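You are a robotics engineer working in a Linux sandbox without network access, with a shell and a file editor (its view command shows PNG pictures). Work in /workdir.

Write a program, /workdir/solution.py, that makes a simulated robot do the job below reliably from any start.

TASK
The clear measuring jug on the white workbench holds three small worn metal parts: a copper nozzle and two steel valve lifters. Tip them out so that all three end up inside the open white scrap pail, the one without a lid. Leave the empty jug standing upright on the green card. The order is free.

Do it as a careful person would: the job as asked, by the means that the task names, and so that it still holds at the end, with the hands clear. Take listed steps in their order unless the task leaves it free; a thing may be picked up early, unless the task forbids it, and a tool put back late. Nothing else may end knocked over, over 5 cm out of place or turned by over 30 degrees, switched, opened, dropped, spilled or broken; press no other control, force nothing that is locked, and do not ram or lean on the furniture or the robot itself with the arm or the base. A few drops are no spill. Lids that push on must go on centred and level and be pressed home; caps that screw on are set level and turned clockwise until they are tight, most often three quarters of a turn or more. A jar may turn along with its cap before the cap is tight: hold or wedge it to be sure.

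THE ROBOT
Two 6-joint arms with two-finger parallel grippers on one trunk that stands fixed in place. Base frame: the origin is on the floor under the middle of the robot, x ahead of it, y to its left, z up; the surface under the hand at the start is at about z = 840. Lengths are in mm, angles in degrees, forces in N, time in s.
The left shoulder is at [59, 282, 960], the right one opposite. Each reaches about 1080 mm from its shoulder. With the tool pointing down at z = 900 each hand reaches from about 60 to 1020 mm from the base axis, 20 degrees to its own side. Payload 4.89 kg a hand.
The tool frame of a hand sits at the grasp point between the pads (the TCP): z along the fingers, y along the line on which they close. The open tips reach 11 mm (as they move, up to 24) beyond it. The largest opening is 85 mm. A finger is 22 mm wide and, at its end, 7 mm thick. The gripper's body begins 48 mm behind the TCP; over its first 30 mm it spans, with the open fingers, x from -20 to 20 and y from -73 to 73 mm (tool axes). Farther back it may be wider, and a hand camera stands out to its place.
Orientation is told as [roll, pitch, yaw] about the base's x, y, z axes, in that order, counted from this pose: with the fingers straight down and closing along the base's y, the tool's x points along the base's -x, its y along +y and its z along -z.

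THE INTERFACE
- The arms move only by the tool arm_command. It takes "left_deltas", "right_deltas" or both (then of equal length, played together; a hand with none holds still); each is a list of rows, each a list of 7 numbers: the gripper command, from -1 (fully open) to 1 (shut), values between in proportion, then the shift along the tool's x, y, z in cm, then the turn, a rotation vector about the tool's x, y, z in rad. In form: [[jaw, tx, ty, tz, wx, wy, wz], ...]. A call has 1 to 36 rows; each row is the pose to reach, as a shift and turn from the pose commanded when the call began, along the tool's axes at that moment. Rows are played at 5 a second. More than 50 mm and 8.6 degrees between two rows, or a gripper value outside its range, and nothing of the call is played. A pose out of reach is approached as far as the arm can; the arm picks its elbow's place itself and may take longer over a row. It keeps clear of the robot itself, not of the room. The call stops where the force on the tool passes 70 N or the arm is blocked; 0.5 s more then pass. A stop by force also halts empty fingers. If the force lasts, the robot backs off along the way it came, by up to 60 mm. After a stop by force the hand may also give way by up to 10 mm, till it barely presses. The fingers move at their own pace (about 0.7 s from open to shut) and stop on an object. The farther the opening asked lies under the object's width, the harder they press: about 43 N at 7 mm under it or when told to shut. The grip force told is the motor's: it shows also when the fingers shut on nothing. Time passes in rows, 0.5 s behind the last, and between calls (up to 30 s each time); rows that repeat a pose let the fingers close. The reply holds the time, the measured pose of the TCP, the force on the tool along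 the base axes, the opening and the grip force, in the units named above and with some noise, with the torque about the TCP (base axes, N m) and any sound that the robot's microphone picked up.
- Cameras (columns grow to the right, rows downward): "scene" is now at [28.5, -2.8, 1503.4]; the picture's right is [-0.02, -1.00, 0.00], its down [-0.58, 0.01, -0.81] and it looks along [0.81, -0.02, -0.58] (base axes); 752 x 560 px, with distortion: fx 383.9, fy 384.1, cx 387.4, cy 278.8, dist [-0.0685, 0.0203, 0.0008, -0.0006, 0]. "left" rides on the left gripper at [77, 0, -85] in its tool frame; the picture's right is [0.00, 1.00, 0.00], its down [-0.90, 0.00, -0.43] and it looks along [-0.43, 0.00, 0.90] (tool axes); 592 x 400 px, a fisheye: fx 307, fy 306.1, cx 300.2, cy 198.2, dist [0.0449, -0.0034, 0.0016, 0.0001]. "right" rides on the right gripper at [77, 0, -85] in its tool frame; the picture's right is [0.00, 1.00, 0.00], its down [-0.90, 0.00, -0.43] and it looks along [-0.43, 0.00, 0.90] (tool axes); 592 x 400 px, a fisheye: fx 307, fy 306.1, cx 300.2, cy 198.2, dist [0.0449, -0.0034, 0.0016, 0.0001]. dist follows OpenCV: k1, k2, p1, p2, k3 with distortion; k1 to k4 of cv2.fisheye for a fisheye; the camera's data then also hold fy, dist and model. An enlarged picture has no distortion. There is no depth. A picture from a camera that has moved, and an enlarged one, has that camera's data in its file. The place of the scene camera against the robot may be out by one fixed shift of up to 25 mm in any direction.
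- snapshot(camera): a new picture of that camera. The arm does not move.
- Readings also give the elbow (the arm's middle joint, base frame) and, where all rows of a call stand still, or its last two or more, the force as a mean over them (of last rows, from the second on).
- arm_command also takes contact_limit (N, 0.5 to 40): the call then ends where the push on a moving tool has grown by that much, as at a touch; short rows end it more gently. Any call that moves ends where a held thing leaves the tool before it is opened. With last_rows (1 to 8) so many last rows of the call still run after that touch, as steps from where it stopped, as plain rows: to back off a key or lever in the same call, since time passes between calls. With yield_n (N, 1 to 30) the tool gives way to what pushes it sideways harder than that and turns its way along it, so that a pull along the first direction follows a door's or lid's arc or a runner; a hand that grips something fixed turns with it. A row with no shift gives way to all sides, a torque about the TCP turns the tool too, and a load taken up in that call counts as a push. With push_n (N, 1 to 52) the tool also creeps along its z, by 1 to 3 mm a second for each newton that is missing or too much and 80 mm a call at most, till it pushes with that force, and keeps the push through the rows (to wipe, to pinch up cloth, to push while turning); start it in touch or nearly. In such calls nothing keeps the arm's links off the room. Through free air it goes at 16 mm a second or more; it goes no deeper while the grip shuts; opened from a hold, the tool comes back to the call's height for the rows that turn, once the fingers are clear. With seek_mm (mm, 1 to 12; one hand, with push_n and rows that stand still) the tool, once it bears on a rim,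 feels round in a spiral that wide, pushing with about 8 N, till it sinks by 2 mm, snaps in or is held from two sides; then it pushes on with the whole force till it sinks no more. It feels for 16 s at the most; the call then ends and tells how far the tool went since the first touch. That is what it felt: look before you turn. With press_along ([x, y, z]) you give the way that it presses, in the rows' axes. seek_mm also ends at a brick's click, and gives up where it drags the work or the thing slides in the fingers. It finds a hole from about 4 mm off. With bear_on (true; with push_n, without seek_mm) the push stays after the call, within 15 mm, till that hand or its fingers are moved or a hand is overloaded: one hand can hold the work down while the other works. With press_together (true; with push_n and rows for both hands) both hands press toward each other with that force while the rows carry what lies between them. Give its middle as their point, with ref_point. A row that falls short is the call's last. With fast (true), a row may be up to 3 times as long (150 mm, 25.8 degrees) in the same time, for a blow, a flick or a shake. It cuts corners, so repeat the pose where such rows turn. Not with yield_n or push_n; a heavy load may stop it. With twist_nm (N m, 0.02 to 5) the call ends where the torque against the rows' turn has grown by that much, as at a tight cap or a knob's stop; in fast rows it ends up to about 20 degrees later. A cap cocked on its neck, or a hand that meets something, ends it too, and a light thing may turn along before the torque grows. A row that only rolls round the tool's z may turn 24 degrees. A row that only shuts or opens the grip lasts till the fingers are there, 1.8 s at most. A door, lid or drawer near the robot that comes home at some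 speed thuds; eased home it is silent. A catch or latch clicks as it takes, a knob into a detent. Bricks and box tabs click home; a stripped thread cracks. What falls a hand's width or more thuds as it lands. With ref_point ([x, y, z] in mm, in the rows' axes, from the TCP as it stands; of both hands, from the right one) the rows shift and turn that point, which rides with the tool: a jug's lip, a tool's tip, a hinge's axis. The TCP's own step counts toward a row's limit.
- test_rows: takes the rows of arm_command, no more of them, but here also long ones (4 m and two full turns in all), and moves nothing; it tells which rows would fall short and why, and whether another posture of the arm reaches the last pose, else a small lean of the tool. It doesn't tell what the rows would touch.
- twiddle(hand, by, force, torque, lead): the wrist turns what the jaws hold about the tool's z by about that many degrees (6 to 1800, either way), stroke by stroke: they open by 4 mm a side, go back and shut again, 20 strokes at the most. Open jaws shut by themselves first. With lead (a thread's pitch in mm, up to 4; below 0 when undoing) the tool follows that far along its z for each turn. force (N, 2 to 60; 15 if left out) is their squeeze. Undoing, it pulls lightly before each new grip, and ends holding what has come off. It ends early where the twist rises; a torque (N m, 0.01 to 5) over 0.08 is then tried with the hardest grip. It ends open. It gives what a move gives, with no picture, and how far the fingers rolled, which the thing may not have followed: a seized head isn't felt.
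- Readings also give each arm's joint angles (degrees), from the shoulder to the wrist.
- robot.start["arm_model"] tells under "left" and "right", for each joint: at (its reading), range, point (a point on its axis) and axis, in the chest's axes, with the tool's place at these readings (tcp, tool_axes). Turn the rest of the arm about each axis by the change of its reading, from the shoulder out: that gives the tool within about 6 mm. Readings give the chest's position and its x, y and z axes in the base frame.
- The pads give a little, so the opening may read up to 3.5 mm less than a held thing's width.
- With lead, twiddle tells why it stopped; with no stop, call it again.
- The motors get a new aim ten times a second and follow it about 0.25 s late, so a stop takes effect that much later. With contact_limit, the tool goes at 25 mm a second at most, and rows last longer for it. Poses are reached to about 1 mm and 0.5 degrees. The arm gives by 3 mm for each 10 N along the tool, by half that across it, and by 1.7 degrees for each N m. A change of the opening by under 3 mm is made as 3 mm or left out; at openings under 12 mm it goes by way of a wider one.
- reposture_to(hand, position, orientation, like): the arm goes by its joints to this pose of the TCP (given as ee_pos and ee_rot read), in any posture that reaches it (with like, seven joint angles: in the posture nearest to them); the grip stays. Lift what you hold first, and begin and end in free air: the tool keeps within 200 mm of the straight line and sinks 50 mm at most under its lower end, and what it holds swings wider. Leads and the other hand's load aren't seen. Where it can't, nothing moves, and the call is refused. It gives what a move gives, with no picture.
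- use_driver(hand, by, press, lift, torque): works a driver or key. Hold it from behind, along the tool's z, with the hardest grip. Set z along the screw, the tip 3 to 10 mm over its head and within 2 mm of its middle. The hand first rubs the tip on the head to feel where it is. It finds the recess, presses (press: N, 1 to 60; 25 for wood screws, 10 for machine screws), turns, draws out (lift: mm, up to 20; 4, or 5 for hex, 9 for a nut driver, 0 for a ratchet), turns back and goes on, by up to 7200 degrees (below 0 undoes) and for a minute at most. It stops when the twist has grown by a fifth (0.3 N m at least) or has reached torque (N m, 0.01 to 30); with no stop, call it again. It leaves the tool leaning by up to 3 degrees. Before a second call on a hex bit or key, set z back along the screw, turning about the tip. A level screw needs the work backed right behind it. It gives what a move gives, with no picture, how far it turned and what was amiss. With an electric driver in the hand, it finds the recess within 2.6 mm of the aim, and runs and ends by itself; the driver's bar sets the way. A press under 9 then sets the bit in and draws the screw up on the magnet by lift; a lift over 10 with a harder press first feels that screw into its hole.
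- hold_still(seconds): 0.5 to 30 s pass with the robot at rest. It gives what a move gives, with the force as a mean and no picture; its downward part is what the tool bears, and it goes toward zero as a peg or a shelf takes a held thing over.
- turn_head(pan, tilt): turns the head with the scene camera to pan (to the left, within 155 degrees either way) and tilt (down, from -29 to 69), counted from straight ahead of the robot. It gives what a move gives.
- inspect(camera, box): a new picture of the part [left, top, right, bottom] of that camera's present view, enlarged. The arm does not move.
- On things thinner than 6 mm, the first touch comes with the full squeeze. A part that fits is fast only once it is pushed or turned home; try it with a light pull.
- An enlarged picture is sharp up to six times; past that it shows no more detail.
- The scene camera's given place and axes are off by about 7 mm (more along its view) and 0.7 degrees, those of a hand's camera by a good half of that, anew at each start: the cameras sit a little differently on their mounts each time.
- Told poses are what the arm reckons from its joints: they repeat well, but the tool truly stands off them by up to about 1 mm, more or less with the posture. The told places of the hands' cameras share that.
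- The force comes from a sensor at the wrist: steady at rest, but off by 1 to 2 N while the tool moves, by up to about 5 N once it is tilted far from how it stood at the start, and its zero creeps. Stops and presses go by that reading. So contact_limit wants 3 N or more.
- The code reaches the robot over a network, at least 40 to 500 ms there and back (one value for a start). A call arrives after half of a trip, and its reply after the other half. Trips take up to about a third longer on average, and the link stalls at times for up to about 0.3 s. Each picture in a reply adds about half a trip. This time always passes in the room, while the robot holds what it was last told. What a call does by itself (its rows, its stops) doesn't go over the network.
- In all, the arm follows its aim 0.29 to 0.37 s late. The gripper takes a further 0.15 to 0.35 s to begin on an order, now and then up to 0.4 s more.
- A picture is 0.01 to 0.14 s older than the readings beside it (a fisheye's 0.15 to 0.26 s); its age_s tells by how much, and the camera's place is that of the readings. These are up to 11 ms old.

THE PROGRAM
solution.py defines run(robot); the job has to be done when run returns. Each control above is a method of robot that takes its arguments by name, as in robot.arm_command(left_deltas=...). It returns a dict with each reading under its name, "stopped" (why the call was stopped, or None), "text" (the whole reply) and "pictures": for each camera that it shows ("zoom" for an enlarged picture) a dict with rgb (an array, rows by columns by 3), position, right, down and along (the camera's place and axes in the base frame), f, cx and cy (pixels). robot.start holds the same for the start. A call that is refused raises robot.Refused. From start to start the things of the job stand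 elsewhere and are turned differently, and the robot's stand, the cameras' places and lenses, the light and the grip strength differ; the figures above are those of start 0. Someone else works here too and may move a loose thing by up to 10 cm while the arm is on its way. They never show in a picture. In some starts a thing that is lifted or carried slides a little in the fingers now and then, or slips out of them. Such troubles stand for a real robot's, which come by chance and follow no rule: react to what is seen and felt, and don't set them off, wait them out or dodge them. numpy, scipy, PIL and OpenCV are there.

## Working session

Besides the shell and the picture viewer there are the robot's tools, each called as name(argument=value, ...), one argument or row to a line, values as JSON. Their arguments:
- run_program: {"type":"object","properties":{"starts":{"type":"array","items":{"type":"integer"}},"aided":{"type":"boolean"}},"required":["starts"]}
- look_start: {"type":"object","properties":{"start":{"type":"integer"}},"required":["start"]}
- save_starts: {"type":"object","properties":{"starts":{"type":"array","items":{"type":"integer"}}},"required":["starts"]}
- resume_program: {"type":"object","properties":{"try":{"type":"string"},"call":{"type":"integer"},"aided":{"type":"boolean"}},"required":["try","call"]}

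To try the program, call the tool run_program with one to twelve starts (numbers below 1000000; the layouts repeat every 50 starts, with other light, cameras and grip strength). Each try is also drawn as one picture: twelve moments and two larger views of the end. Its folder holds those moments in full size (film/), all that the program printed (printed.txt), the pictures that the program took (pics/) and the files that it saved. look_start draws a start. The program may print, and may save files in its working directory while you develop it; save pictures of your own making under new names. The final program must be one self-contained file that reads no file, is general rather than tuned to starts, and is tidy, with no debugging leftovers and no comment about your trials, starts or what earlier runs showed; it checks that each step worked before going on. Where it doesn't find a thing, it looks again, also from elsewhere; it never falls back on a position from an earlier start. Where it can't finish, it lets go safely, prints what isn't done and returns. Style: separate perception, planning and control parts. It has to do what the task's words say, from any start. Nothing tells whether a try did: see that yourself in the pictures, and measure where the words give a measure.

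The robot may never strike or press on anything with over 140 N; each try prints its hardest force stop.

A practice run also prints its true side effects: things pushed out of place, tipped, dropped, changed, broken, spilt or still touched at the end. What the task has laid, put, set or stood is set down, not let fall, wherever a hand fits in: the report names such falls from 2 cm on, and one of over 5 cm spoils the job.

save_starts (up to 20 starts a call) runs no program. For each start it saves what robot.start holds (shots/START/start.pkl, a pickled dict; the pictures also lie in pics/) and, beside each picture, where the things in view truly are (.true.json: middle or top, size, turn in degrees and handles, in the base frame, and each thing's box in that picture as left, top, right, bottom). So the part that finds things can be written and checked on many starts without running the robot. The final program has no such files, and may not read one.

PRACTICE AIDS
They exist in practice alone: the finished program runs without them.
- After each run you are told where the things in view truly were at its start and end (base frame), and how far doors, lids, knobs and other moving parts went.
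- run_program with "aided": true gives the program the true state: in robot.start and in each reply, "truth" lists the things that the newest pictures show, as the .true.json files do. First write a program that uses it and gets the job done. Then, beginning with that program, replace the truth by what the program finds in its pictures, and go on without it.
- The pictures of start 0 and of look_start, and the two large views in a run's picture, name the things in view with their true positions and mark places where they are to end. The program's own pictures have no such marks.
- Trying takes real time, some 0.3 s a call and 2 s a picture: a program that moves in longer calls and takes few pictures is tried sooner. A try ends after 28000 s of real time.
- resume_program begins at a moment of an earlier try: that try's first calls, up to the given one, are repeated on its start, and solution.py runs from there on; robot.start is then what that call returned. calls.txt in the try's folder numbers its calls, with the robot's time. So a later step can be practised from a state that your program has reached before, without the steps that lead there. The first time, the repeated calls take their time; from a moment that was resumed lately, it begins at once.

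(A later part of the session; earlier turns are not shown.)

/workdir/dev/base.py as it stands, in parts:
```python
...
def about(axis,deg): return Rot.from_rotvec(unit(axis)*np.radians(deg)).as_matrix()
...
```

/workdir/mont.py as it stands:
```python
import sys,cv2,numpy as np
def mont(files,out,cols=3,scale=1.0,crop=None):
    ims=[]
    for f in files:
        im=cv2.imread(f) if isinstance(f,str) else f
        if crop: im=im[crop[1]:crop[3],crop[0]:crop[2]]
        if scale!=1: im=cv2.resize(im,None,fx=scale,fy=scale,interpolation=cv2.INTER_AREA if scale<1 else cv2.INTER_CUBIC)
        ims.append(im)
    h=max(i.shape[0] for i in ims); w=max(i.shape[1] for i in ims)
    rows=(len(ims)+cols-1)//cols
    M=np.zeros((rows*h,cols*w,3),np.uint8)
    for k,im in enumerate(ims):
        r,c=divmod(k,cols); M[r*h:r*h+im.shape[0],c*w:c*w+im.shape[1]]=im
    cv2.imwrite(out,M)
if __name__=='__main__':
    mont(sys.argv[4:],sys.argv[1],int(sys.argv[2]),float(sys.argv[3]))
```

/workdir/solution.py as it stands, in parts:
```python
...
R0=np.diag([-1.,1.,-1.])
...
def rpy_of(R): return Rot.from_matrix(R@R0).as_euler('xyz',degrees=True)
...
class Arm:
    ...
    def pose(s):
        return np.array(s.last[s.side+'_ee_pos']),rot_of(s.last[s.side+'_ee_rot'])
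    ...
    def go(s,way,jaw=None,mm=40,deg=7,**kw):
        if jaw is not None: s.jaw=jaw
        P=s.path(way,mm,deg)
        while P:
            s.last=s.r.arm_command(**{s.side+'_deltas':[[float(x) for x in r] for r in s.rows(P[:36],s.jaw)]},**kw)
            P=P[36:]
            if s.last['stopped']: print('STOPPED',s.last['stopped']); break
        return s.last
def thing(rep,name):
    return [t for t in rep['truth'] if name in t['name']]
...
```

run_program(
  starts=[0],
  aided=true,
)

```text
start 0: the program ran to its end; ended at 16 s after 14 calls; force stops 0; side effects: none; picture: runs/003_start0/film.png
truly, at the start (base frame, mm): torch nozzle middle [750.0, 205.0, 870.0], turned -45.0 degrees; white scrap pail middle [975.0, 99.0, 937.0], turned -117.0 degrees; valve lifter middle [737.0, 253.0, 869.0], turned -45.0 degrees; valve lifter middle [779.0, 239.0, 869.0], turned -45.0 degrees; measuring jug middle [746.0, 244.0, 912.0], turned 135.0 degrees; green parts card middle [595.0, 23.0, 840.0], turned -123.0 degrees
truly, at the end (base frame, mm): torch nozzle middle [750.0, 205.0, 870.0], turned -45.0 degrees; white scrap pail middle [975.0, 99.0, 937.0], turned -117.0 degrees; valve lifter middle [737.0, 253.0, 869.0], turned -45.0 degrees; valve lifter middle [779.0, 239.0, 869.0], turned -45.0 degrees; measuring jug middle [746.0, 244.0, 912.0], turned 135.0 degrees; green parts card middle [595.0, 23.0, 840.0], turned -123.0 degrees; dented drink can middle [938.0, 315.0, 907.0], turned -82.0 degrees; cola bottle middle [892.0, 417.0, 992.0], turned -82.0 degrees; first aid cabinet door middle [605.0, -747.0, 1350.0], turned to 0.0 degrees (shut 0.0, open 105.0); black bottle cap middle [892.0, 417.0, 1152.0],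 turned -82.0 degrees
truly, parts that move: first aid cabinet door turns from 0 (shut) to 105 (open) degrees: 0 at the start, 0 to 0 on the way, 0 at the end
.0, 239.0, 869.0], 'size': [21.0, 20.0, 50.0], 'yaw': -45.0, 'tilt': 0, 'foot_top_z': [844.0, 894.0]}, {'name': 'measuring jug', 'centre': [746.0, 244.0, 912.0], 'size': [173.0, 120.0, 145.0], 'yaw': 135.0, 'tilt': 0, 'foot_top_z': [840.0, 985.0], 'handles': [[689.0, 301.0, 920.0]]}, {'name': 'green parts card', 'centre': [595.0, 23.0, 840.0], 'size': [200.0, 60.0, 1.0], 'yaw': -123.0, 'tilt': 0, 'foot_top_z': [840.0, 841.0]}]
time: 3.1
left_ee_pos: [380.3, 283.0, 1329.8]
left_ee_rot: [0.0, -0.1, 0.0]
left_contact_force: [0.1, -0.2, 0.1]
left_torque: [0.03, 0.0, -0.01]
left_finger_gap: 85.1
left_grip_force: 0.0
left_joint angles: [0.5, -15.6, 0.0, 74.6, 59.0, 90.0, 0.5]
left_elbow: [-55.1, 414.2, 1368.9]
right_ee_pos: [329.8, -429.8, 1299.6]
right_ee_rot: [0.1, -0.1, 0.0]
right_contact_force: [0.4, -0.1, -0.2]
right_torque: [0.01, 0.07, -0.01]
right_finger_gap: 85.1
right_grip_force: 0.2
right_joint angles: [-31.9, -27.9, 0.0, 86.2, 58.2, 89.9, -32.0]
right_elbow: [-105.0, -309.0, 1335.0]
right joints allow a turn about the tool's z of: [200.0, -140.0]
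chest position: [0.1, -0.0, 960.0]
chest axes: [[1.0, 0.0, -0.0001], [0.0, 1.0, 0.0001], [0.0001, -0.0001, 1.0]]
head pan, tilt: [-1.4, 35.7]
dict_keys(['stopped', 'text', 'time', 'left_ee_pos', 'left_ee_rot', 'left_contact_force', 'left_torque', 'left_finger_gap', 'left_grip_force', 'left_joint angles', 'left_elbow', 'right_ee_pos', 'right_ee_rot', 'right_contact_force', 'right_torque', 'right_finger_gap', 'right_grip_force', 'right_joint angles', 'right_elbow', "right joints allow a turn about the tool's z of", 'chest position', 'chest axes', 'head pan, tilt', 'truth', 'pictures']) dict_keys([])
taken
time: 12.6
left_ee_pos: [601.1, 200.7, 1019.8]
left_ee_rot: [-0.1, -35.2, 0.0]
left_contact_force: [1.9, 2.3, 1.8]
left_torque: [-0.3, 0.34, -0.16]
left_finger_gap: 85.1
left_grip_force: 0.1
left_joint angles: [11.6, 4.4, 0.0, 120.3, 159.3, 96.6, 9.6]
left_elbow: [91.0, 406.8, 1384.1]
right_ee_pos: [329.7, -430.0, 1299.8]
right_ee_rot: [0.0, 0.0, 0.0]
right_contact_force: [0.3, -0.3, -0.4]
right_torque: [0.05, 0.05, -0.01]
right_finger_gap: 85.1
right_grip_force: 0.1
right_joint angles: [-31.9, -27.9, 0.0, 86.1, 58.2, 90.0, -31.9]
right_elbow: [-105.0, -308.8, 1335.9]
left joints allow a turn about the tool's z of: [180.0, -160.0]
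chest position: [-0.0, 0.1, 960.0]
chest axes: [[1.0, 0.0001, 0.0], [-0.0001, 1.0, 0.0], [0.0, 0.0, 1.0]]
head pan, tilt: [-1.4, 35.7]
1.63 times; it has an f, cx and cy of its own
```

```bash
cd /workdir; ls -R runs/003_start0; cat runs/003_start0/calls.txt; cat runs/003_start0/pics/*zoom*.json
```

```text
runs/003_start0:
calls.txt
film
film.png
pics
printed.txt
solution.py

runs/003_start0/film:
00_0s.png
01_0s.png
02_3s.png
03_3s.png
04_3s.png
05_10s.png
06_10s.png
07_15s.png
08_15s.png
09_15s.png
10_16s.png
11_16s.png

runs/003_start0/pics:
000_left.json
000_left.png
000_right.json
000_right.png
000_scene.json
000_scene.png
002_scene.json
002_scene.png
003_zoom.json
003_zoom.png
004_zoom.json
004_zoom.png
007_left.json
007_left.png
010_left.json
010_left.png
012_left.json
012_left.png
015_left.json
015_left.png
016_zoom.json
016_zoom.png
1 3.1 s arm_command
2 3.5 s snapshot
3 3.9 s inspect
4 4.3 s inspect
5 5.7 s hold_still
6 7.9 s arm_command
7 8.2 s snapshot
8 9.9 s arm_command
9 10.2 s snapshot
10 12.6 s arm_command
11 12.8 s snapshot
12 15.2 s arm_command
13 15.5 s snapshot
14 15.8 s inspect
{"position": [28.5, -2.8, 1503.4], "right": [-0.024, -0.9997, 0.0], "down": [-0.5837, 0.014, -0.8119], "along": [0.8116, -0.0195, -0.5839], "f": 2123.8, "cx": 990.8, "cy": 189.6, "age_s": 0.047}{"position": [28.5, -2.8, 1503.4], "right": [-0.024, -0.9997, 0.0], "down": [-0.5837, 0.014, -0.8119], "along": [0.8116, -0.0195, -0.5839], "f": 1856.9, "cx": 595.1, "cy": 457.7, "age_s": 0.045}{"position": [541.4, 40.5, 1044.3], "right": [-0.7056, 0.7086, 0.0011], "down": [0.3489, 0.3461, 0.8709], "along": [0.6168, 0.6149, -0.4914], "f": 499.6, "cx": 296.2, "cy": 224.7, "age_s": 0.212}
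```

View /workdir/runs/003_start0/film.png

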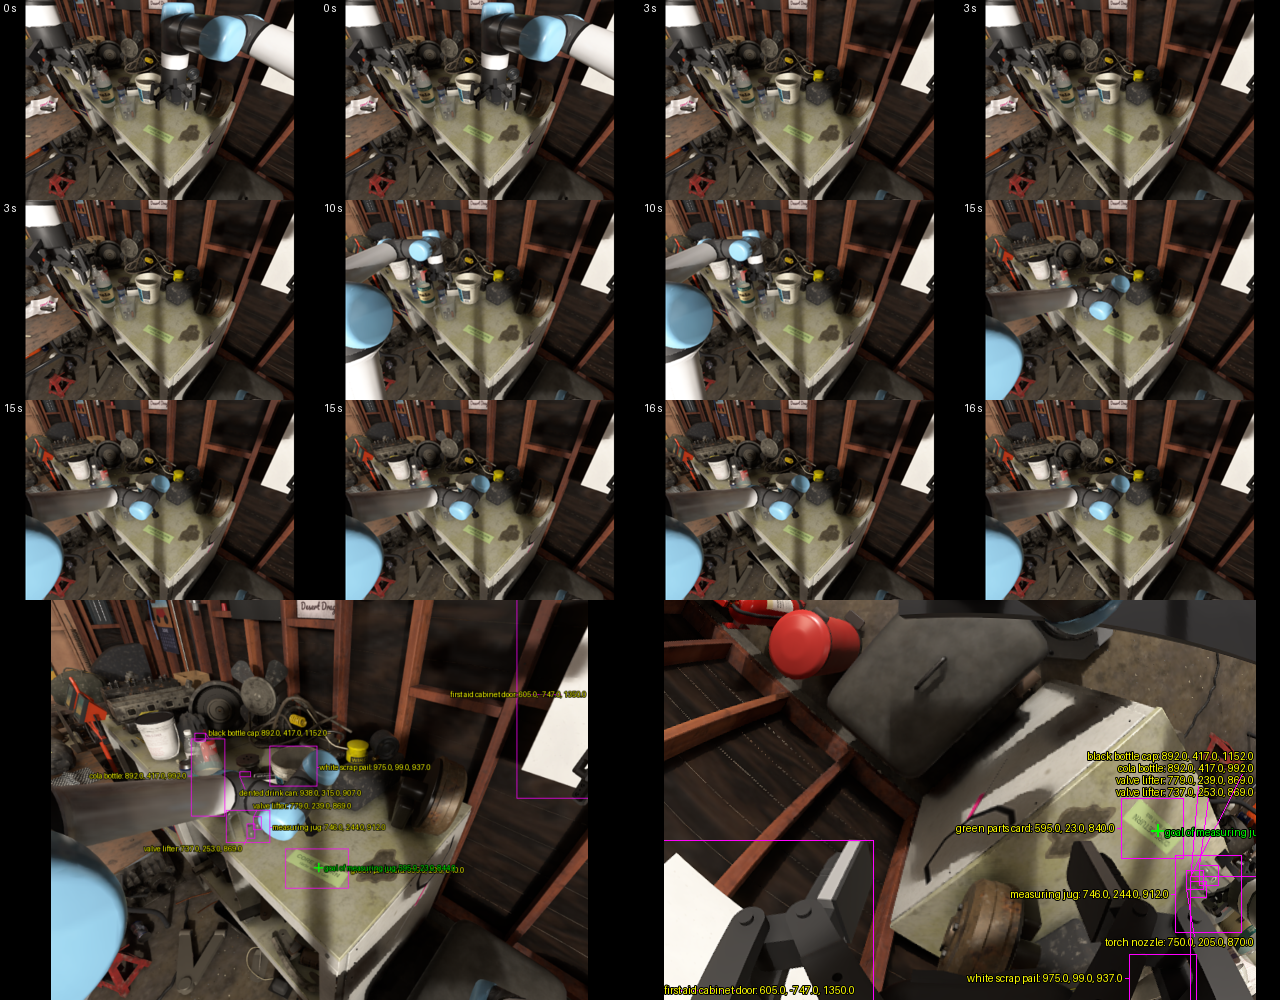

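```bash
cd /workdir; P=runs/003_start0/pics; python3 mont.py v/m1.png 2 1.3 $P/003_zoom.png $P/004_zoom.png; python3 mont.py v/m2.png 2 1.6 $P/007_left.png $P/010_left.png $P/012_left.png $P/015_left.png
```

```text
(no output)
```

View /workdir/v/m1.png

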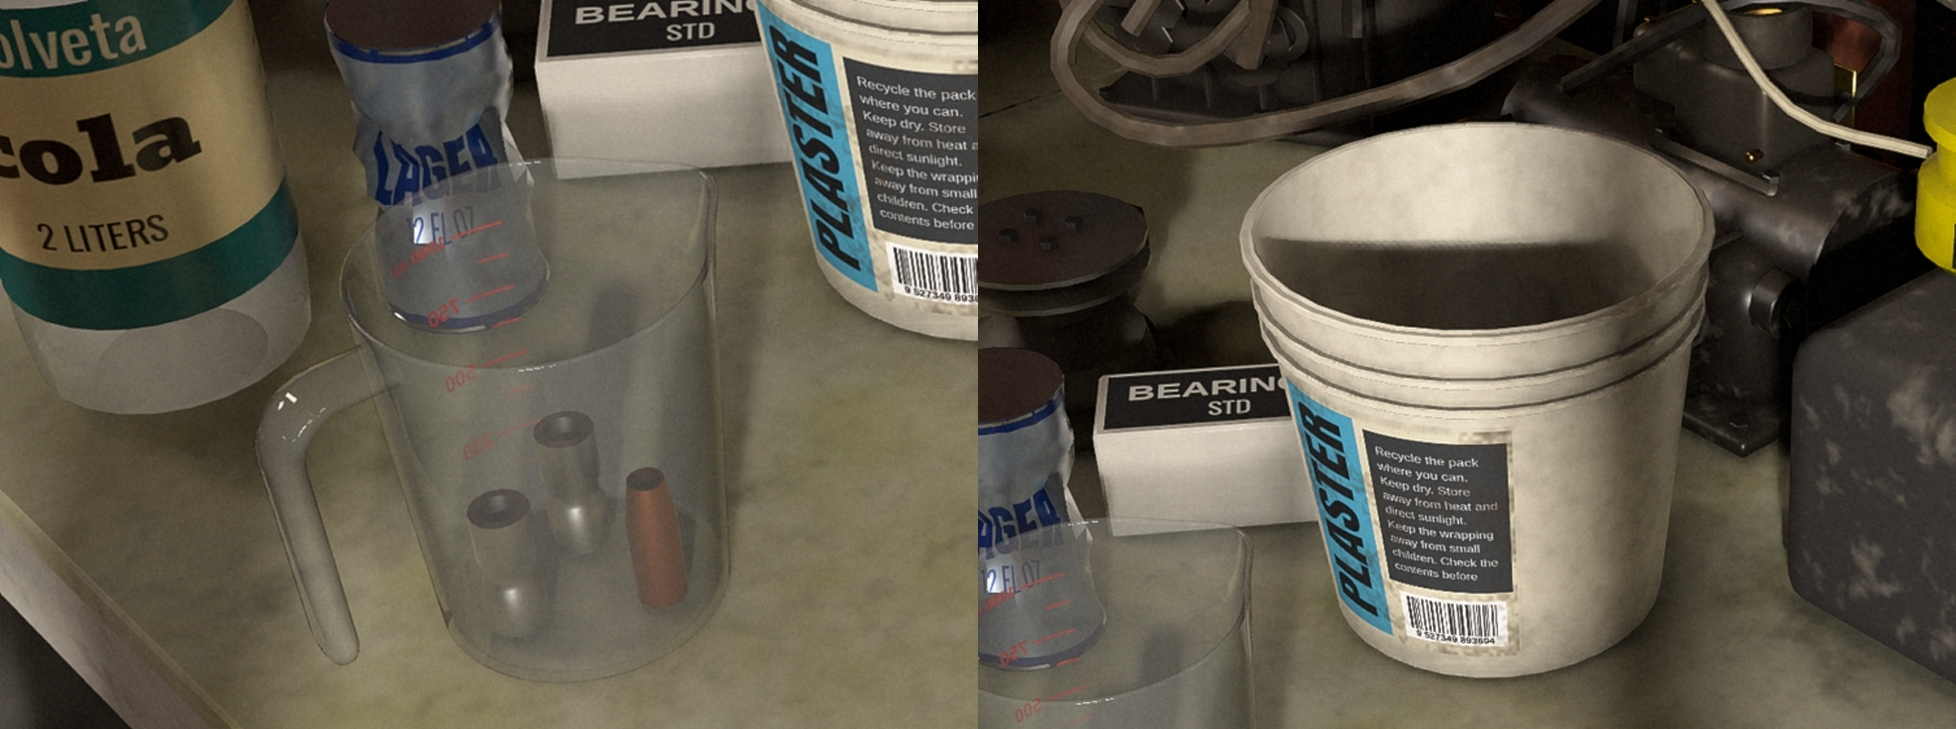

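View /workdir/v/m2.png

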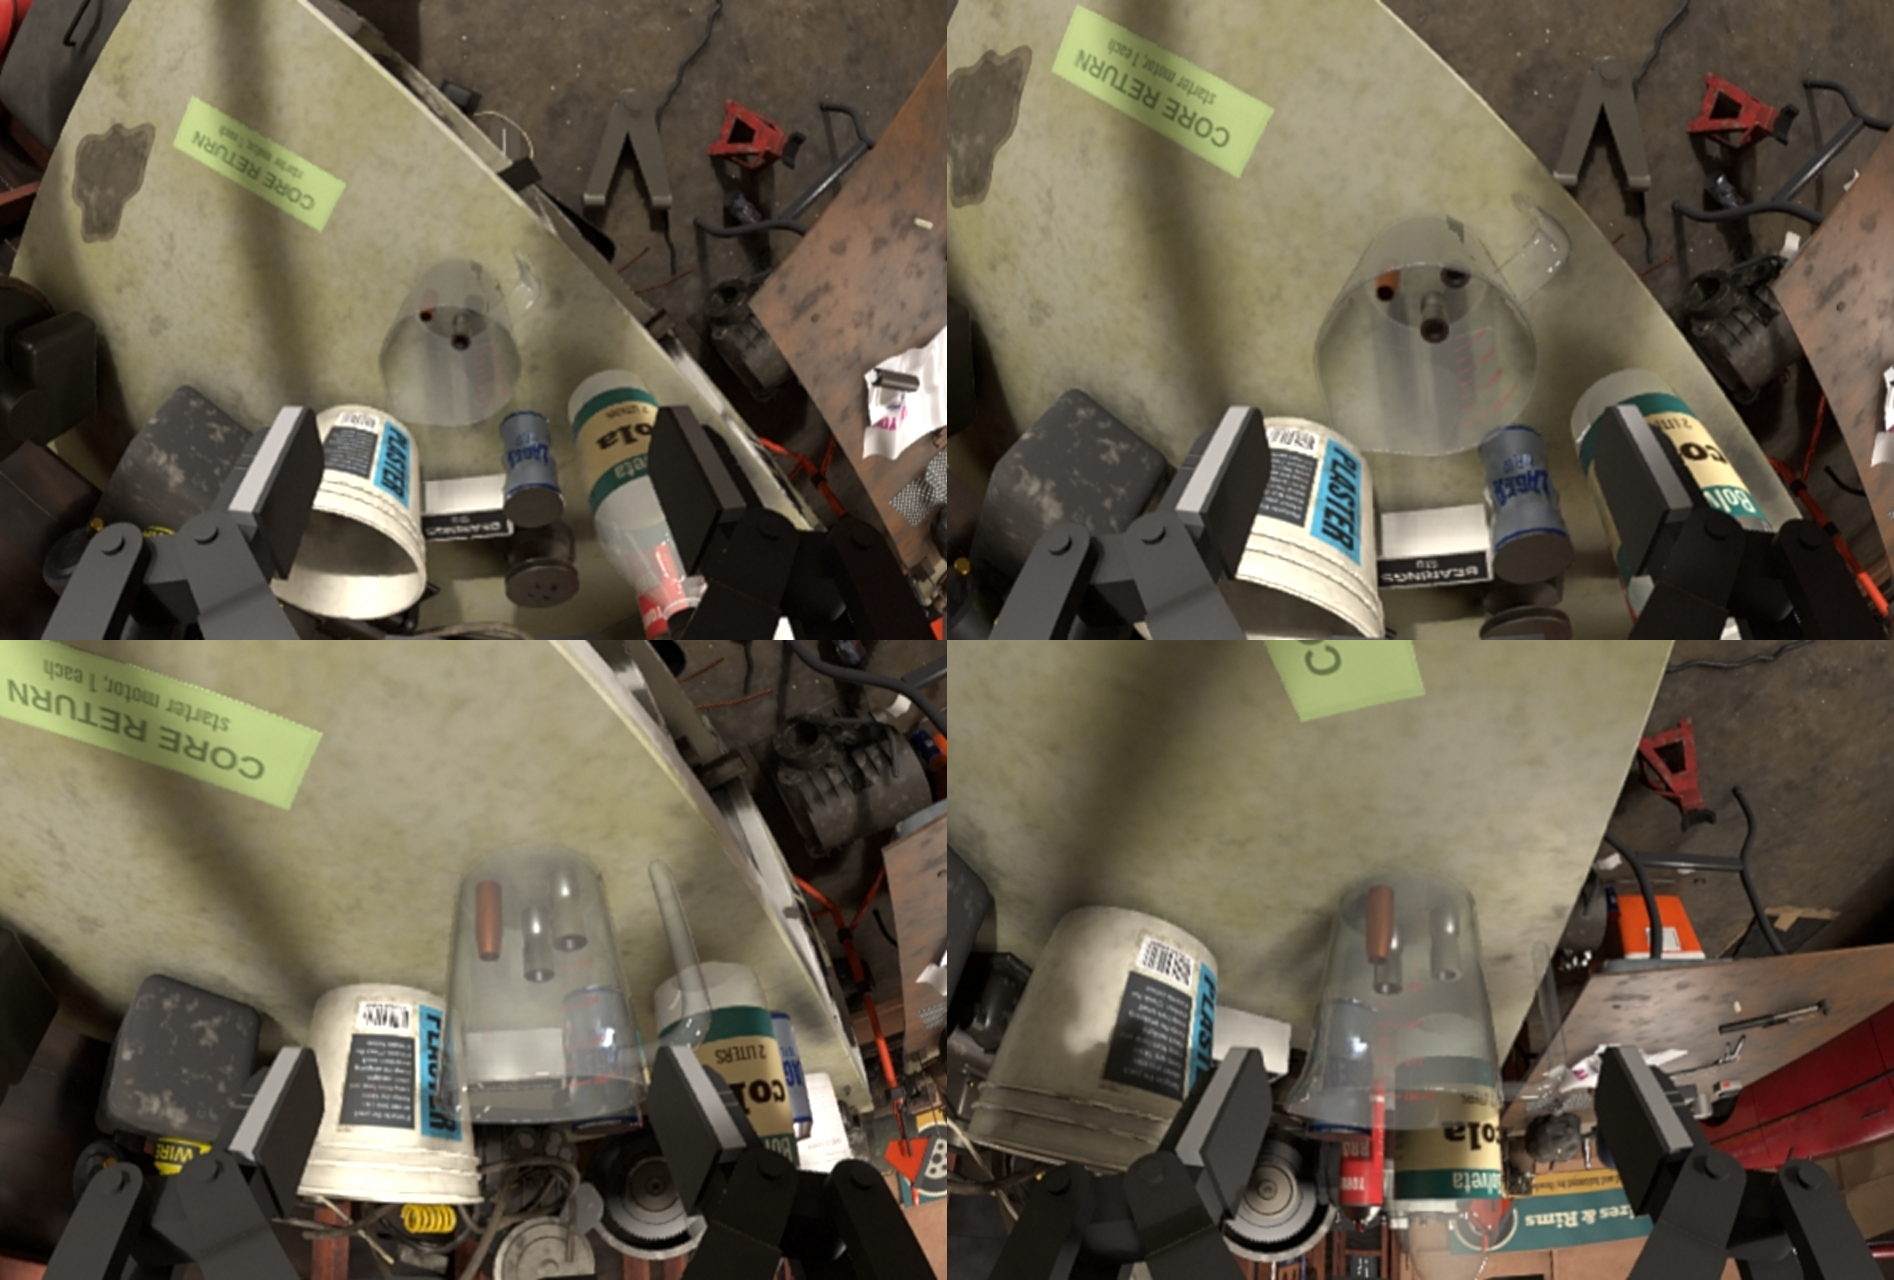

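```bash
cd /workdir; cat > dev/kin.py <<'E'
class Kin:
    def __init__(s,start,side):
        m=start['arm_model'][side]
        s.at=np.array(m['at']); s.rng=np.array(m['range']); s.ax=np.array(m['axis'],float)
        s.pt=np.array(m['point'])+start['chest position']; s.tcp=np.array(m['tcp'])+start['chest position']
        s.R=Rot.from_matrix(np.array(m['tool_axes']).T).as_matrix()
        s.J=[i for i in range(7) if np.linalg.norm(s.ax[i])>.5]
    def fk(s,q):
        R=np.eye(3); t=np.zeros(3); P=[];A=[]
        for i in s.J:
            P.append(R@s.pt[i]+t); A.append(R@s.ax[i])
            Q=about(s.ax[i],q[i]-s.at[i])
            t=t+R@(s.pt[i]-Q@s.pt[i]); R=R@Q
        return R@s.tcp+t,R@s.R,np.array(P),np.array(A)
    def ik(s,p,R,q):
        q=np.array(q,float)
        for it in range(60):
            pp,RR,P,A=s.fk(q)
            e=np.r_[p-pp,200*Rot.from_matrix(R@RR.T).as_rotvec()]
            if np.linalg.norm(e)<.3: return q
            Jm=np.vstack([np.cross(A,pp-P).T,200*A.T])
            d=Jm.T@np.linalg.solve(Jm@Jm.T+25*np.eye(6),e)
            d*=min(1,.3/np.abs(d).max())
            q[s.J]+=np.degrees(d)
        return None
def side_R(heading,alpha):
    h=np.radians(heading); a=np.radians(alpha)
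    z=np.array([np.cos(h)*np.cos(a),np.sin(h)*np.cos(a),-np.sin(a)])
    x=np.array([np.cos(h)*np.sin(a),np.sin(h)*np.sin(a),np.cos(a)])
    return np.c_[x,np.cross(z,x),z]
E
cat dev/base.py dev/kin.py > dev/lib0.py; cat > dev/k1.py <<'E'
from lib0 import *
np.set_printoptions(precision=0,suppress=True,linewidth=200)
st=pickle.load(open('shots/0/start.pkl','rb'))
K=Kin(st,'left')
print(K.fk([11.6, 4.4, 0.0, 120.3, 159.3, 96.6, 9.6])[0])
q0=[0,10,0,110,30,-90,0]
for name,p,hs in [('grasp',(689,301,920),[-45]),('grasp2',(725,265,920),[-45]),('look',(600,300,1100),[-45,-30])]+[('card',c,[-75,-60,-45,-30,-15]) for c in [(473,37),(575,-92),(786,57),(655,-117)]]:
  for h in hs:
    for al in [0,15,30,45]:
        R=side_R(h,al)
        pp=np.array(p,float) if name!='card' else np.array([p[0]-95*np.cos(np.radians(h)),p[1]-95*np.sin(np.radians(h)),920])
        q=K.ik(pp,R,q0)
        if q is None: print(name,p,h,al,None); continue
        P=K.fk(q)[2]
        print(name,p,h,al,q,'elbow',P[2],'w1',P[3],'w2',P[4],'w3',P[5])
E
python3 dev/k1.py
```

```text
[ 601.  201. 1019.]
grasp (689, 301, 920) -45 0 [-23.  29.   0. 114.  53. -22.   0.] elbow [ 250.  495. 1333.] w1 [ 467.  589. 1020.] w2 [ 518.  472. 1020.] w3 [588. 401. 920.]
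grasp (689, 301, 920) -45 15 [-22.  30.   0. 102.   7. -27. -32.] elbow [ 259.  495. 1328.] w1 [ 528.  606. 1065.] w2 [ 577.  488. 1065.] w3 [592. 398. 957.]
grasp (689, 301, 920) -45 30 [-20.  31.   0.  93. -19. -39. -47.] elbow [ 270.  488. 1323.] w1 [ 574.  596. 1101.] w2 [ 616.  476. 1101.] w3 [602. 388. 991.]
grasp (689, 301, 920) -45 45 [-16.  33.   0.  84. -36. -52. -51.] elbow [ 285.  475. 1316.] w1 [ 620.  568. 1135.] w2 [ 654.  446. 1135.] w3 [ 618.  372. 1020.]
grasp2 (725, 265, 920) -45 0 [-18.  32.   0. 108.  50. -27.   0.] elbow [ 276.  481. 1321.] w1 [ 515.  557. 1020.] w2 [ 554.  436. 1020.] w3 [624. 365. 920.]
grasp2 (725, 265, 920) -45 15 [-17.  32.   0.  97.  10. -32. -26.] elbow [ 280.  479. 1319.] w1 [ 570.  566. 1070.] w2 [ 607.  445. 1070.] w3 [628. 362. 957.]
grasp2 (725, 265, 920) -45 30 [-14.  34.   0.  87. -17. -42. -40.] elbow [ 293.  472. 1311.] w1 [ 618.  555. 1107.] w2 [ 649.  432. 1107.] w3 [638. 352. 991.]
grasp2 (725, 265, 920) -45 45 [-11.  37.   0.  77. -37. -54. -46.] elbow [ 314.  461. 1299.] w1 [ 666.  527. 1140.] w2 [ 690.  402. 1140.] w3 [ 654.  336. 1020.]
look (600, 300, 1100) -45 0 [-29.   0.   0. 118.  28. -16.   0.] elbow [  65.  415. 1385.] w1 [ 367.  582. 1200.] w2 [ 429.  471. 1200.] w3 [ 499.  400. 1100.]
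look (600, 300, 1100) -45 15 [-28.   7.   0. 104. -20. -23. -40.] elbow [ 112.  440. 1381.] w1 [ 435.  609. 1237.] w2 [ 494.  497. 1237.] w3 [ 503.  397. 1137.]
look (600, 300, 1100) -45 30 [-24.  10.   0.  95. -43. -36. -53.] elbow [ 132.  445. 1378.] w1 [ 477.  599. 1274.] w2 [ 529.  483. 1274.] w3 [ 513.  387. 1171.]
look (600, 300, 1100) -45 45 [-19.  14.   0.  85. -57. -51. -55.] elbow [ 158.  446. 1373.] w1 [ 524.  571. 1312.] w2 [ 565.  451. 1312.] w3 [ 529.  371. 1201.]
look (600, 300, 1100) -30 0 [-24.  -6.   0. 124.  28. -36.   0.] elbow [  22.  395. 1383.] w1 [ 338.  537. 1200.] w2 [ 390.  421. 1200.] w3 [ 477.  371. 1100.]
look (600, 300, 1100) -30 15 [-23.  -3.   0. 112.  -4. -40. -19.] elbow [  45.  406. 1385.] w1 [ 386.  550. 1254.] w2 [ 435.  433. 1254.] w3 [ 481.  369. 1137.]
look (600, 300, 1100) -30 30 [-20.   2.   0. 101. -29. -49. -30.] elbow [  79.  419. 1385.] w1 [ 439.  547. 1296.] w2 [ 481.  427. 1296.] w3 [ 493.  361. 1171.]
look (600, 300, 1100) -30 45 [-15.   8.   0.  89. -47. -60. -35.] elbow [ 122.  429. 1380.] w1 [ 498.  529. 1329.] w2 [ 531.  407. 1329.] w3 [ 513.  350. 1200.]
card (473, 37) -75 0 [-14.  17.   0. 136.  62.  -1.  -0.] elbow [ 179.  442. 1367.] w1 [ 355.  486. 1020.] w2 [ 386.  363. 1020.] w3 [412. 266. 920.]
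card (473, 37) -75 15 [-12.  28.   0. 120. -22. -15. -80.] elbow [ 258.  456. 1334.] w1 [ 457.  500. 1000.] w2 [ 484.  376. 1000.] w3 [413. 261. 957.]
card (473, 37) -75 30 [ -8.  22.   0. 117. -30. -31. -76.] elbow [ 216.  435. 1355.] w1 [ 473.  471. 1062.] w2 [ 491.  345. 1062.] w3 [417. 248. 991.]
card (473, 37) -75 45 [ -1.  19.   0. 111. -37. -47. -71.] elbow [ 195.  416. 1363.] w1 [ 498.  423. 1114.] w2 [ 501.  296. 1114.] w3 [ 422.  226. 1020.]
card (473, 37) -60 0 [-10.   9.   0. 147.  67. -20.   0.] elbow [ 128.  426. 1380.] w1 [ 281.  454. 1020.] w2 [ 304.  329. 1020.] w3 [354. 242. 920.]
card (473, 37) -60 15 [ -9.   8.   0. 136.  18. -26. -33.] elbow [ 121.  422. 1381.] w1 [ 348.  456. 1063.] w2 [ 367.  331. 1063.] w3 [357. 238. 957.]
card (473, 37) -60 30 [ -3.   8.   0. 128.  -7. -39. -45.] elbow [ 117.  416. 1381.] w1 [ 392.  432. 1102.] w2 [ 399.  305. 1102.] w3 [364. 226. 991.]
card (473, 37) -60 45 [  4.   9.   0. 119. -23. -54. -47.] elbow [ 126.  409. 1380.] w1 [ 435.  389. 1140.] w2 [ 427.  262. 1140.] w3 [ 375.  206. 1020.]
card (473, 37) -45 0 [  3.   5.   0. 153.  68. -48.   0.] elbow [  96.  411. 1383.] w1 [ 242.  402. 1020.] w2 [ 235.  275. 1020.] w3 [305. 205. 920.]
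card (473, 37) -45 15 [  5.  -2.   0. 144.  32. -52. -12.] elbow [  43.  415. 1385.] w1 [ 285.  393. 1077.] w2 [ 273.  267. 1077.] w3 [309. 201. 957.]
card (473, 37) -45 30 [  9.  -2.   0. 134.   7. -60. -20.] elbow [  48.  415. 1385.] w1 [ 335.  369. 1122.] w2 [ 315.  243. 1122.] w3 [319. 191. 991.]
card (473, 37) -45 45 [ 14.   3.   0. 123. -14. -69. -23.] elbow [  80.  408. 1384.] w1 [ 389.  330. 1156.] w2 [ 358.  207. 1156.] w3 [ 335.  175. 1020.]
card (473, 37) -30 0 [ 28.   7.   0. 150.  67. -88.   0.] elbow [ 105.  388. 1381.] w1 [ 240.  318. 1020.] w2 [ 181.  206. 1020.] w3 [268. 156. 920.]
card (473, 37) -30 15 [ 28.  -1.   0. 142.  36. -88.  -1.] elbow [  53.  416. 1385.] w1 [ 270.  302. 1079.] w2 [ 211.  189. 1079.] w3 [272. 153. 957.]
card (473, 37) -30 30 [ 28.  -1.   0. 132.  11. -88.  -1.] elbow [  51.  417. 1385.] w1 [ 313.  278. 1128.] w2 [ 253.  166. 1128.] w3 [284. 146. 991.]
card (473, 37) -30 45 [ 28.   4.   0. 121. -10. -89.  -1.] elbow [  80.  401. 1384.] w1 [ 365.  249. 1162.] w2 [ 305.  137. 1162.] w3 [ 304.  135. 1020.]
card (473, 37) -15 0 [  48.   14.    0.  140.   64. -123.    0.] elbow [ 125.  338. 1372.] w1 [ 241.  210. 1020.] w2 [ 147.  124. 1020.] w3 [244.  98. 920.]
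card (473, 37) -15 15 [  47.    9.    0.  132.   33. -121.    9.] elbow [  98.  369. 1380.] w1 [ 269.  187. 1078.] w2 [ 176.  100. 1078.] w3 [249.  97. 957.]
card (473, 37) -15 30 [  44.    8.    0.  123.    7. -115.   16.] elbow [  96.  375. 1381.] w1 [ 307.  168. 1124.] w2 [ 218.   77. 1124.] w3 [262.  93. 991.]
card (473, 37) -15 45 [  41.   10.    0.  114.  -14. -108.   19.] elbow [ 111.  366. 1378.] w1 [ 355.  153. 1158.] w2 [ 272.   57. 1158.] w3 [ 284.   88. 1020.]
card (575, -92) -75 0 [  7.  29.   0. 113.  52. -22.   0.] elbow [ 266.  388. 1331.] w1 [ 503.  360. 1020.] w2 [ 488.  234. 1020.] w3 [514. 137. 920.]
card (575, -92) -75 15 [  8.  31.   0. 101.   7. -27. -32.] elbow [ 274.  384. 1326.] w1 [ 563.  344. 1065.] w2 [ 546.  218. 1065.] w3 [515. 132. 957.]
card (575, -92) -75 30 [ 11.  32.   0.  92. -19. -39. -46.] elbow [ 279.  372. 1321.] w1 [ 598.  312. 1101.] w2 [ 575.  188. 1101.] w3 [519. 119. 991.]
card (575, -92) -75 45 [ 15.  34.   0.  83. -37. -52. -51.] elbow [ 287.  354. 1313.] w1 [ 625.  265. 1135.] w2 [ 593.  143. 1135.] w3 [ 524.   97. 1020.]
card (575, -92) -60 0 [ 13.  24.   0. 123.  57. -43.   0.] elbow [ 227.  373. 1348.] w1 [ 436.  323. 1020.] w2 [ 406.  200. 1020.] w3 [456. 113. 920.]
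card (575, -92) -60 15 [ 14.  22.   0. 114.  24. -46. -15.] elbow [ 210.  375. 1355.] w1 [ 477.  307. 1076.] w2 [ 445.  184. 1076.] w3 [459. 109. 957.]
card (575, -92) -60 30 [ 17.  23.   0. 104.  -2. -54. -25.] elbow [ 216.  366. 1352.] w1 [ 518.  276. 1119.] w2 [ 482.  154. 1119.] w3 [466.  97. 991.]
card (575, -92) -60 45 [ 20.  27.   0.  92. -24. -63. -31.] elbow [ 237.  348. 1340.] w1 [ 560.  231. 1152.] w2 [ 517.  111. 1152.] w3 [ 477.   77. 1020.]
card (575, -92) -45 0 [ 25.  22.   0. 126.  58. -70.   0.] elbow [ 202.  347. 1354.] w1 [ 389.  262. 1020.] w2 [ 337.  146. 1020.] w3 [407.  76. 920.]
card (575, -92) -45 15 [ 25.  18.   0. 118.  31. -71.  -5.] elbow [ 177.  358. 1364.] w1 [ 421.  244. 1079.] w2 [ 367.  129. 1079.] w3 [411.  72. 957.]
card (575, -92) -45 30 [ 26.  19.   0. 108.   6. -74. -10.] elbow [ 181.  353. 1362.] w1 [ 462.  214. 1126.] w2 [ 406.  100. 1126.] w3 [421.  62. 991.]
card (575, -92) -45 45 [ 28.  23.   0.  95. -17. -78. -12.] elbow [ 206.  335. 1350.] w1 [ 510.  175. 1160.] w2 [ 451.   63. 1160.] w3 [ 437.   46. 1020.]
card (575, -92) -30 0 [ 38.  24.   0. 123.  57. -98.   0.] elbow [ 192.  309. 1348.] w1 [ 361.  177. 1020.] w2 [ 283.   77. 1020.] w3 [370.  27. 920.]
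card (575, -92) -30 15 [ 38.  20.   0. 115.  30. -97.   2.] elbow [ 171.  325. 1359.] w1 [ 389.  157. 1079.] w2 [ 311.   56. 1079.] w3 [374.  24. 957.]
card (575, -92) -30 30 [ 37.  21.   0. 105.   6. -96.   4.] elbow [ 176.  323. 1357.] w1 [ 428.  131. 1127.] w2 [ 351.   30. 1127.] w3 [386.  17. 991.]
card (575, -92) -30 45 [ 37.  25.   0.  93. -17. -95.   5.] elbow [ 200.  308. 1345.] w1 [ 477.  101. 1162.] w2 [ 401.   -1. 1162.] w3 [ 406.    6. 1020.]
card (575, -92) -15 0 [  49.   29.    0.  113.   53. -124.    0.] elbow [ 190.  259. 1331.] w1 [ 346.   78. 1020.] w2 [ 249.   -5. 1020.] w3 [346. -31. 920.]
card (575, -92) -15 15 [  49.   27.    0.  105.   24. -122.   10.] elbow [ 180.  273. 1340.] w1 [ 373.   54. 1078.] w2 [ 278.  -30. 1078.] w3 [351. -32. 957.]
card (575, -92) -15 30 [  47.   27.    0.   96.   -1. -117.   17.] elbow [ 188.  273. 1338.] w1 [ 412.   32. 1124.] w2 [ 319.  -54. 1124.] w3 [364. -36. 991.]
card (575, -92) -15 45 [  45.   31.    0.   85.  -23. -110.   22.] elbow [ 209.  263. 1326.] w1 [ 461.   14. 1157.] w2 [ 372.  -76. 1157.] w3 [ 386.  -41. 1020.]
card (786, 57) -75 0 [-9. 47.  0. 80. 36. -6.  0.] elbow [ 367.  460. 1251.] w1 [ 679.  508. 1020.] w2 [ 699.  383. 1020.] w3 [725. 286. 920.]
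card (786, 57) -75 15 [ -8.  58.   0.  56. -41. -17. -65.] elbow [ 419.  463. 1184.] w1 [ 773.  513. 1024.] w2 [ 791.  387. 1024.] w3 [726. 281. 957.]
card (786, 57) -75 30 [ -6.  58.   0.  50. -57. -31. -72.] elbow [ 418.  450. 1187.] w1 [ 790.  487. 1068.] w2 [ 803.  361. 1068.] w3 [729. 268. 991.]
card (786, 57) -75 45 [ -2.  59.   0.  41. -68. -46. -73.] elbow [ 423.  429. 1180.] w1 [ 809.  445. 1112.] w2 [ 815.  318. 1112.] w3 [ 735.  246. 1020.]
card (786, 57) -60 0 [ -7.  38.   0.  96.  44. -23.   0.] elbow [ 323.  443. 1293.] w1 [ 603.  475. 1020.] w2 [ 617.  349. 1020.] w3 [667. 262. 920.]
card (786, 57) -60 15 [ -6.  41.   0.  82.   0. -28. -30.] elbow [ 337.  441. 1282.] w1 [ 663.  474. 1066.] w2 [ 676.  347. 1066.] w3 [670. 258. 957.]
card (786, 57) -60 30 [ -3.  43.   0.  72. -27. -39. -45.] elbow [ 351.  431. 1270.] w1 [ 705.  452. 1102.] w2 [ 713.  326. 1102.] w3 [677. 246. 991.]
card (786, 57) -60 45 [ -0.  46.   0.  61. -46. -52. -51.] elbow [ 368.  414. 1253.] w1 [ 742.  415. 1136.] w2 [ 742.  288. 1136.] w3 [ 688.  226. 1020.]
card (786, 57) -45 0 [ -1.  33.   0. 107.  49. -44.   0.] elbow [ 290.  418. 1318.] w1 [ 545.  422. 1020.] w2 [ 548.  295. 1020.] w3 [618. 225. 920.]
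card (786, 57) -45 15 [ -0.  32.   0.  97.  18. -47. -15.] elbow [ 283.  415. 1322.] w1 [ 588.  417. 1076.] w2 [ 589.  290. 1076.] w3 [622. 221. 957.]
card (786, 57) -45 30 [  2.  34.   0.  86.  -9. -53. -25.] elbow [ 296.  407. 1313.] w1 [ 636.  398. 1119.] w2 [ 633.  271. 1119.] w3 [632. 211. 991.]
card (786, 57) -45 45 [  4.  38.   0.  73. -32. -63. -31.] elbow [ 322.  393. 1293.] w1 [ 687.  366. 1152.] w2 [ 677.  239. 1152.] w3 [ 648.  195. 1020.]
card (786, 57) -30 0 [  8.  30.   0. 112.  52. -68.   0.] elbow [ 270.  384. 1328.] w1 [ 511.  351. 1020.] w2 [ 494.  226. 1020.] w3 [581. 176. 920.]
card (786, 57) -30 15 [  8.  28.   0. 103.  25. -69.  -6.] elbow [ 254.  385. 1336.] w1 [ 547.  343. 1079.] w2 [ 529.  218. 1079.] w3 [585. 173. 957.]
card (786, 57) -30 30 [  9.  29.   0.  92.  -0. -72. -11.] elbow [ 264.  380. 1331.] w1 [ 594.  326. 1126.] w2 [ 574.  201. 1126.] w3 [597. 166. 991.]
card (786, 57) -30 45 [ 11.  34.   0.  78. -24. -76. -14.] elbow [ 295.  369. 1311.] w1 [ 650.  301. 1160.] w2 [ 627.  177. 1160.] w3 [ 617.  155. 1020.]
card (786, 57) -15 0 [ 19.  31.   0. 110.  51. -94.   0.] elbow [ 266.  344. 1324.] w1 [ 501.  265. 1020.] w2 [ 460.  144. 1020.] w3 [557. 118. 920.]
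card (786, 57) -15 15 [ 18.  29.   0. 102.  25. -93.   1.] elbow [ 250.  349. 1333.] w1 [ 533.  254. 1079.] w2 [ 493.  134. 1079.] w3 [562. 117. 957.]
card (786, 57) -15 30 [ 18.  30.   0.  91.   1. -93.   2.] elbow [ 259.  347. 1328.] w1 [ 579.  241. 1128.] w2 [ 539.  120. 1128.] w3 [575. 114. 991.]
card (786, 57) -15 45 [ 18.  35.   0.  77. -23. -92.   2.] elbow [ 290.  338. 1308.] w1 [ 635.  225. 1162.] w2 [ 596.  104. 1162.] w3 [ 597.  108. 1020.]
card (655, -117) -75 0 [  9.  37.   0.  98.  45. -24.   0.] elbow [ 313.  375. 1298.] w1 [ 587.  334. 1020.] w2 [ 568.  209. 1020.] w3 [594. 112. 920.]
card (655, -117) -75 15 [  9.  39.   0.  85.   1. -28. -30.] elbow [ 325.  370. 1288.] w1 [ 644.  317. 1066.] w2 [ 624.  192. 1066.] w3 [595. 107. 957.]
card (655, -117) -75 30 [ 12.  42.   0.  75. -26. -39. -45.] elbow [ 335.  356. 1277.] w1 [ 679.  286. 1102.] w2 [ 654.  161. 1102.] w3 [598.  94. 991.]
card (655, -117) -75 45 [ 15.  45.   0.  64. -45. -52. -51.] elbow [ 347.  336. 1262.] w1 [ 705.  240. 1136.] w2 [ 672.  117. 1136.] w3 [ 604.   72. 1020.]
card (655, -117) -60 0 [ 14.  32.   0. 109.  50. -44.   0.] elbow [ 275.  359. 1322.] w1 [ 517.  298. 1020.] w2 [ 486.  175. 1020.] w3 [536.  88. 920.]
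card (655, -117) -60 15 [ 15.  30.   0.  99.  19. -47. -15.] elbow [ 266.  359. 1327.] w1 [ 557.  282. 1076.] w2 [ 525.  159. 1076.] w3 [539.  84. 957.]
card (655, -117) -60 30 [ 17.  32.   0.  88.  -8. -54. -25.] elbow [ 276.  348. 1319.] w1 [ 599.  251. 1119.] w2 [ 562.  129. 1119.] w3 [546.  72. 991.]
card (655, -117) -60 45 [ 20.  37.   0.  75. -30. -63. -31.] elbow [ 298.  328. 1300.] w1 [ 639.  207. 1152.] w2 [ 597.   87. 1152.] w3 [ 557.   52. 1020.]
card (655, -117) -45 0 [ 23.  29.   0. 113.  53. -68.   0.] elbow [ 248.  332. 1331.] w1 [ 467.  238. 1020.] w2 [ 417.  121. 1020.] w3 [487.  51. 920.]
card (655, -117) -45 15 [ 24.  27.   0. 105.  26. -69.  -6.] elbow [ 231.  338. 1340.] w1 [ 499.  221. 1079.] w2 [ 448.  104. 1079.] w3 [491.  47. 957.]
card (655, -117) -45 30 [ 25.  28.   0.  94.   1. -72. -11.] elbow [ 239.  330. 1335.] w1 [ 540.  192. 1126.] w2 [ 487.   77. 1126.] w3 [501.  37. 991.]
card (655, -117) -45 45 [ 26.  33.   0.  80. -23. -77. -14.] elbow [ 265.  312. 1316.] w1 [ 588.  153. 1160.] w2 [ 532.   39. 1160.] w3 [ 517.   21. 1020.]
card (655, -117) -30 0 [ 34.  30.   0. 111.  52. -94.   0.] elbow [ 233.  294. 1327.] w1 [ 435.  157. 1020.] w2 [ 363.   52. 1020.] w3 [450.   2. 920.]
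card (655, -117) -30 15 [ 34.  28.   0. 104.  26. -94.   1.] elbow [ 219.  304. 1337.] w1 [ 463.  138. 1079.] w2 [ 392.   33. 1079.] w3 [454.  -1. 957.]
card (655, -117) -30 30 [ 34.  29.   0.  93.   1. -93.   2.] elbow [ 226.  300. 1332.] w1 [ 504.  113. 1128.] w2 [ 433.    7. 1128.] w3 [466.  -8. 991.]
card (655, -117) -30 45 [ 34.  34.   0.  79. -22. -93.   3.] elbow [ 253.  283. 1313.] w1 [ 554.   83. 1162.] w2 [ 483.  -23. 1162.] w3 [ 486.  -19. 1020.]
card (655, -117) -15 0 [  44.   35.    0.  103.   48. -119.    0.] elbow [ 229.  246. 1309.] w1 [ 418.   61. 1020.] w2 [ 329.  -30. 1020.] w3 [426. -56. 920.]
card (655, -117) -15 15 [  44.   33.    0.   95.   20. -118.    8.] elbow [ 222.  255. 1317.] w1 [ 446.   40. 1078.] w2 [ 358.  -52. 1078.] w3 [431. -57. 957.]
card (655, -117) -15 30 [  43.   34.    0.   84.   -5. -114.   15.] elbow [ 233.  252. 1310.] w1 [ 487.   18. 1125.] w2 [ 401.  -75. 1125.] w3 [444. -61. 991.]
card (655, -117) -15 45 [  41.   39.    0.   71.  -28. -108.   19.] elbow [ 258.  241. 1291.] w1 [ 537.   -0. 1158.] w2 [ 454.  -97. 1158.] w3 [ 466.  -66. 1020.]
```

```bash
cd /workdir; cat > dev/e2.py <<'E'
def show(tag,r,side='left'):
    print(tag,'t',r['time'],r[side+'_ee_pos'],'F',r[side+'_contact_force'],'T',r[side+'_torque'],'gap',r[side+'_finger_gap'],r[side+'_grip_force'],'q',r[side+'_joint angles'],r['stopped'],[l for l in r['text'].split('\n') if 'ound' in l or 'hear' in l])
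def tru(tag,r):
    print('   ',tag,[(t['name'][:9],t['centre'],t['yaw'],t['tilt']) for t in r['truth'] if t['name'][:3] in('mea','tor','val')])
def run(robot):
    T=robot.start
    jug=thing(T,'jug')[0]; pail=thing(T,'scrap')[0]; card=thing(T,'card')[0]
    L=Arm(robot,'left'); Rr=Arm(robot,'right'); K=Kin(T,'left')
    Rr.go([((330,-400,1300),R0)])
    h=jug['yaw']-180; s=np.array([np.cos(np.radians(h)),np.sin(np.radians(h)),0]); Z=np.array([0,0,1.])
    H=np.array(jug['handles'][0]); al=15
    Rg=side_R(h,al)
    p=H-120*s+150*Z; R=side_R(h,30)
    q=K.ik(p,R,[0,10,0,110,30,-90,0]); print(q)
    L.last=robot.reposture_to(hand='left',position=p.tolist(),orientation=rpy_of(R).tolist(),like=q.tolist()); show('rep',L.last)
    robot.snapshot(camera='left')
    L.go([(H-90*Rg[:,2],Rg)]); show('pre',L.last)
    robot.snapshot(camera='left')
    G=H+0*Rg[:,2]
    L.go([(G,Rg)],mm=15); show('at',L.last)
    robot.snapshot(camera='left')
    L.go([(G,Rg)],jaw=1); show('shut',L.last)
    L.last=robot.hold_still(seconds=.6); show('still',L.last)
    tru('g',robot.snapshot(camera='left'))
    L.go([(G+40*Z,Rg)],mm=10); show('lift',L.last)
    L.last=robot.hold_still(seconds=.6); show('still',L.last)
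    tru('l',robot.snapshot(camera='left'))
    L.go([(G+225*Z,Rg)],mm=25); show('up',L.last)
    tru('u',robot.snapshot(camera='left'))
    pc=np.array(pail['centre']); rim=1035
    h2=-20; s2=np.array([np.cos(np.radians(h2)),np.sin(np.radians(h2)),0]); D=np.cross(s2,Z)
    def pour(phi):
        Q=about(s2,phi); u=Q@Z; d=Q@D
        lip=95.5*s2+65*u+60*d; heel=95.5*s2-80*u+52*d
        p=pc-lip-20*D; p[2]=rim+25-min(lip[2],heel[2])
        return p,Q@side_R(h2,al)
    L.go([pour(0)],mm=30,deg=5); show('over',L.last)
    tru('o',robot.snapshot(camera='left'))
    prev=0
    for phi in [60,90,105,120,135]:
        L.go([pour(a) for a in np.arange(prev+5,phi+1,5)]); prev=phi; show(f'pour{phi}',L.last)
        tru('p',robot.snapshot(camera='left'))
    robot.snapshot(camera='scene')
    L.go([pour(a) for a in np.arange(prev-7.5,-1,-7.5)]); show('back',L.last)
    L.last=robot.hold_still(seconds=.6); show('still',L.last)
    tru('b',robot.snapshot(camera='left'))
    h3=-35; s3=np.array([np.cos(np.radians(h3)),np.sin(np.radians(h3)),0])
    C=np.array(card['centre'])-95.5*s3; C[2]=920; R3=side_R(h3,al)
    L.go([(C+220*Z,R3),(C+20*Z,R3)],mm=30); show('above',L.last)
    tru('a',robot.snapshot(camera='left'))
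    L.go([(C-5*Z,R3)],mm=3,contact_limit=4); show('down',L.last); print(L.last['text'][:300])
    p,R=L.pose()
    L.go([(p,R)],jaw=-1); show('open',L.last)
    L.go([(p-90*R[:,2],R),(p-120*R[:,2]+150*Z,side_R(h3,30))]); show('away',L.last)
    tru('e',robot.snapshot(camera='left'))
    robot.snapshot(camera='scene')
E
cat dev/lib0.py dev/e2.py > solution.py
```

```text
(no output)
```

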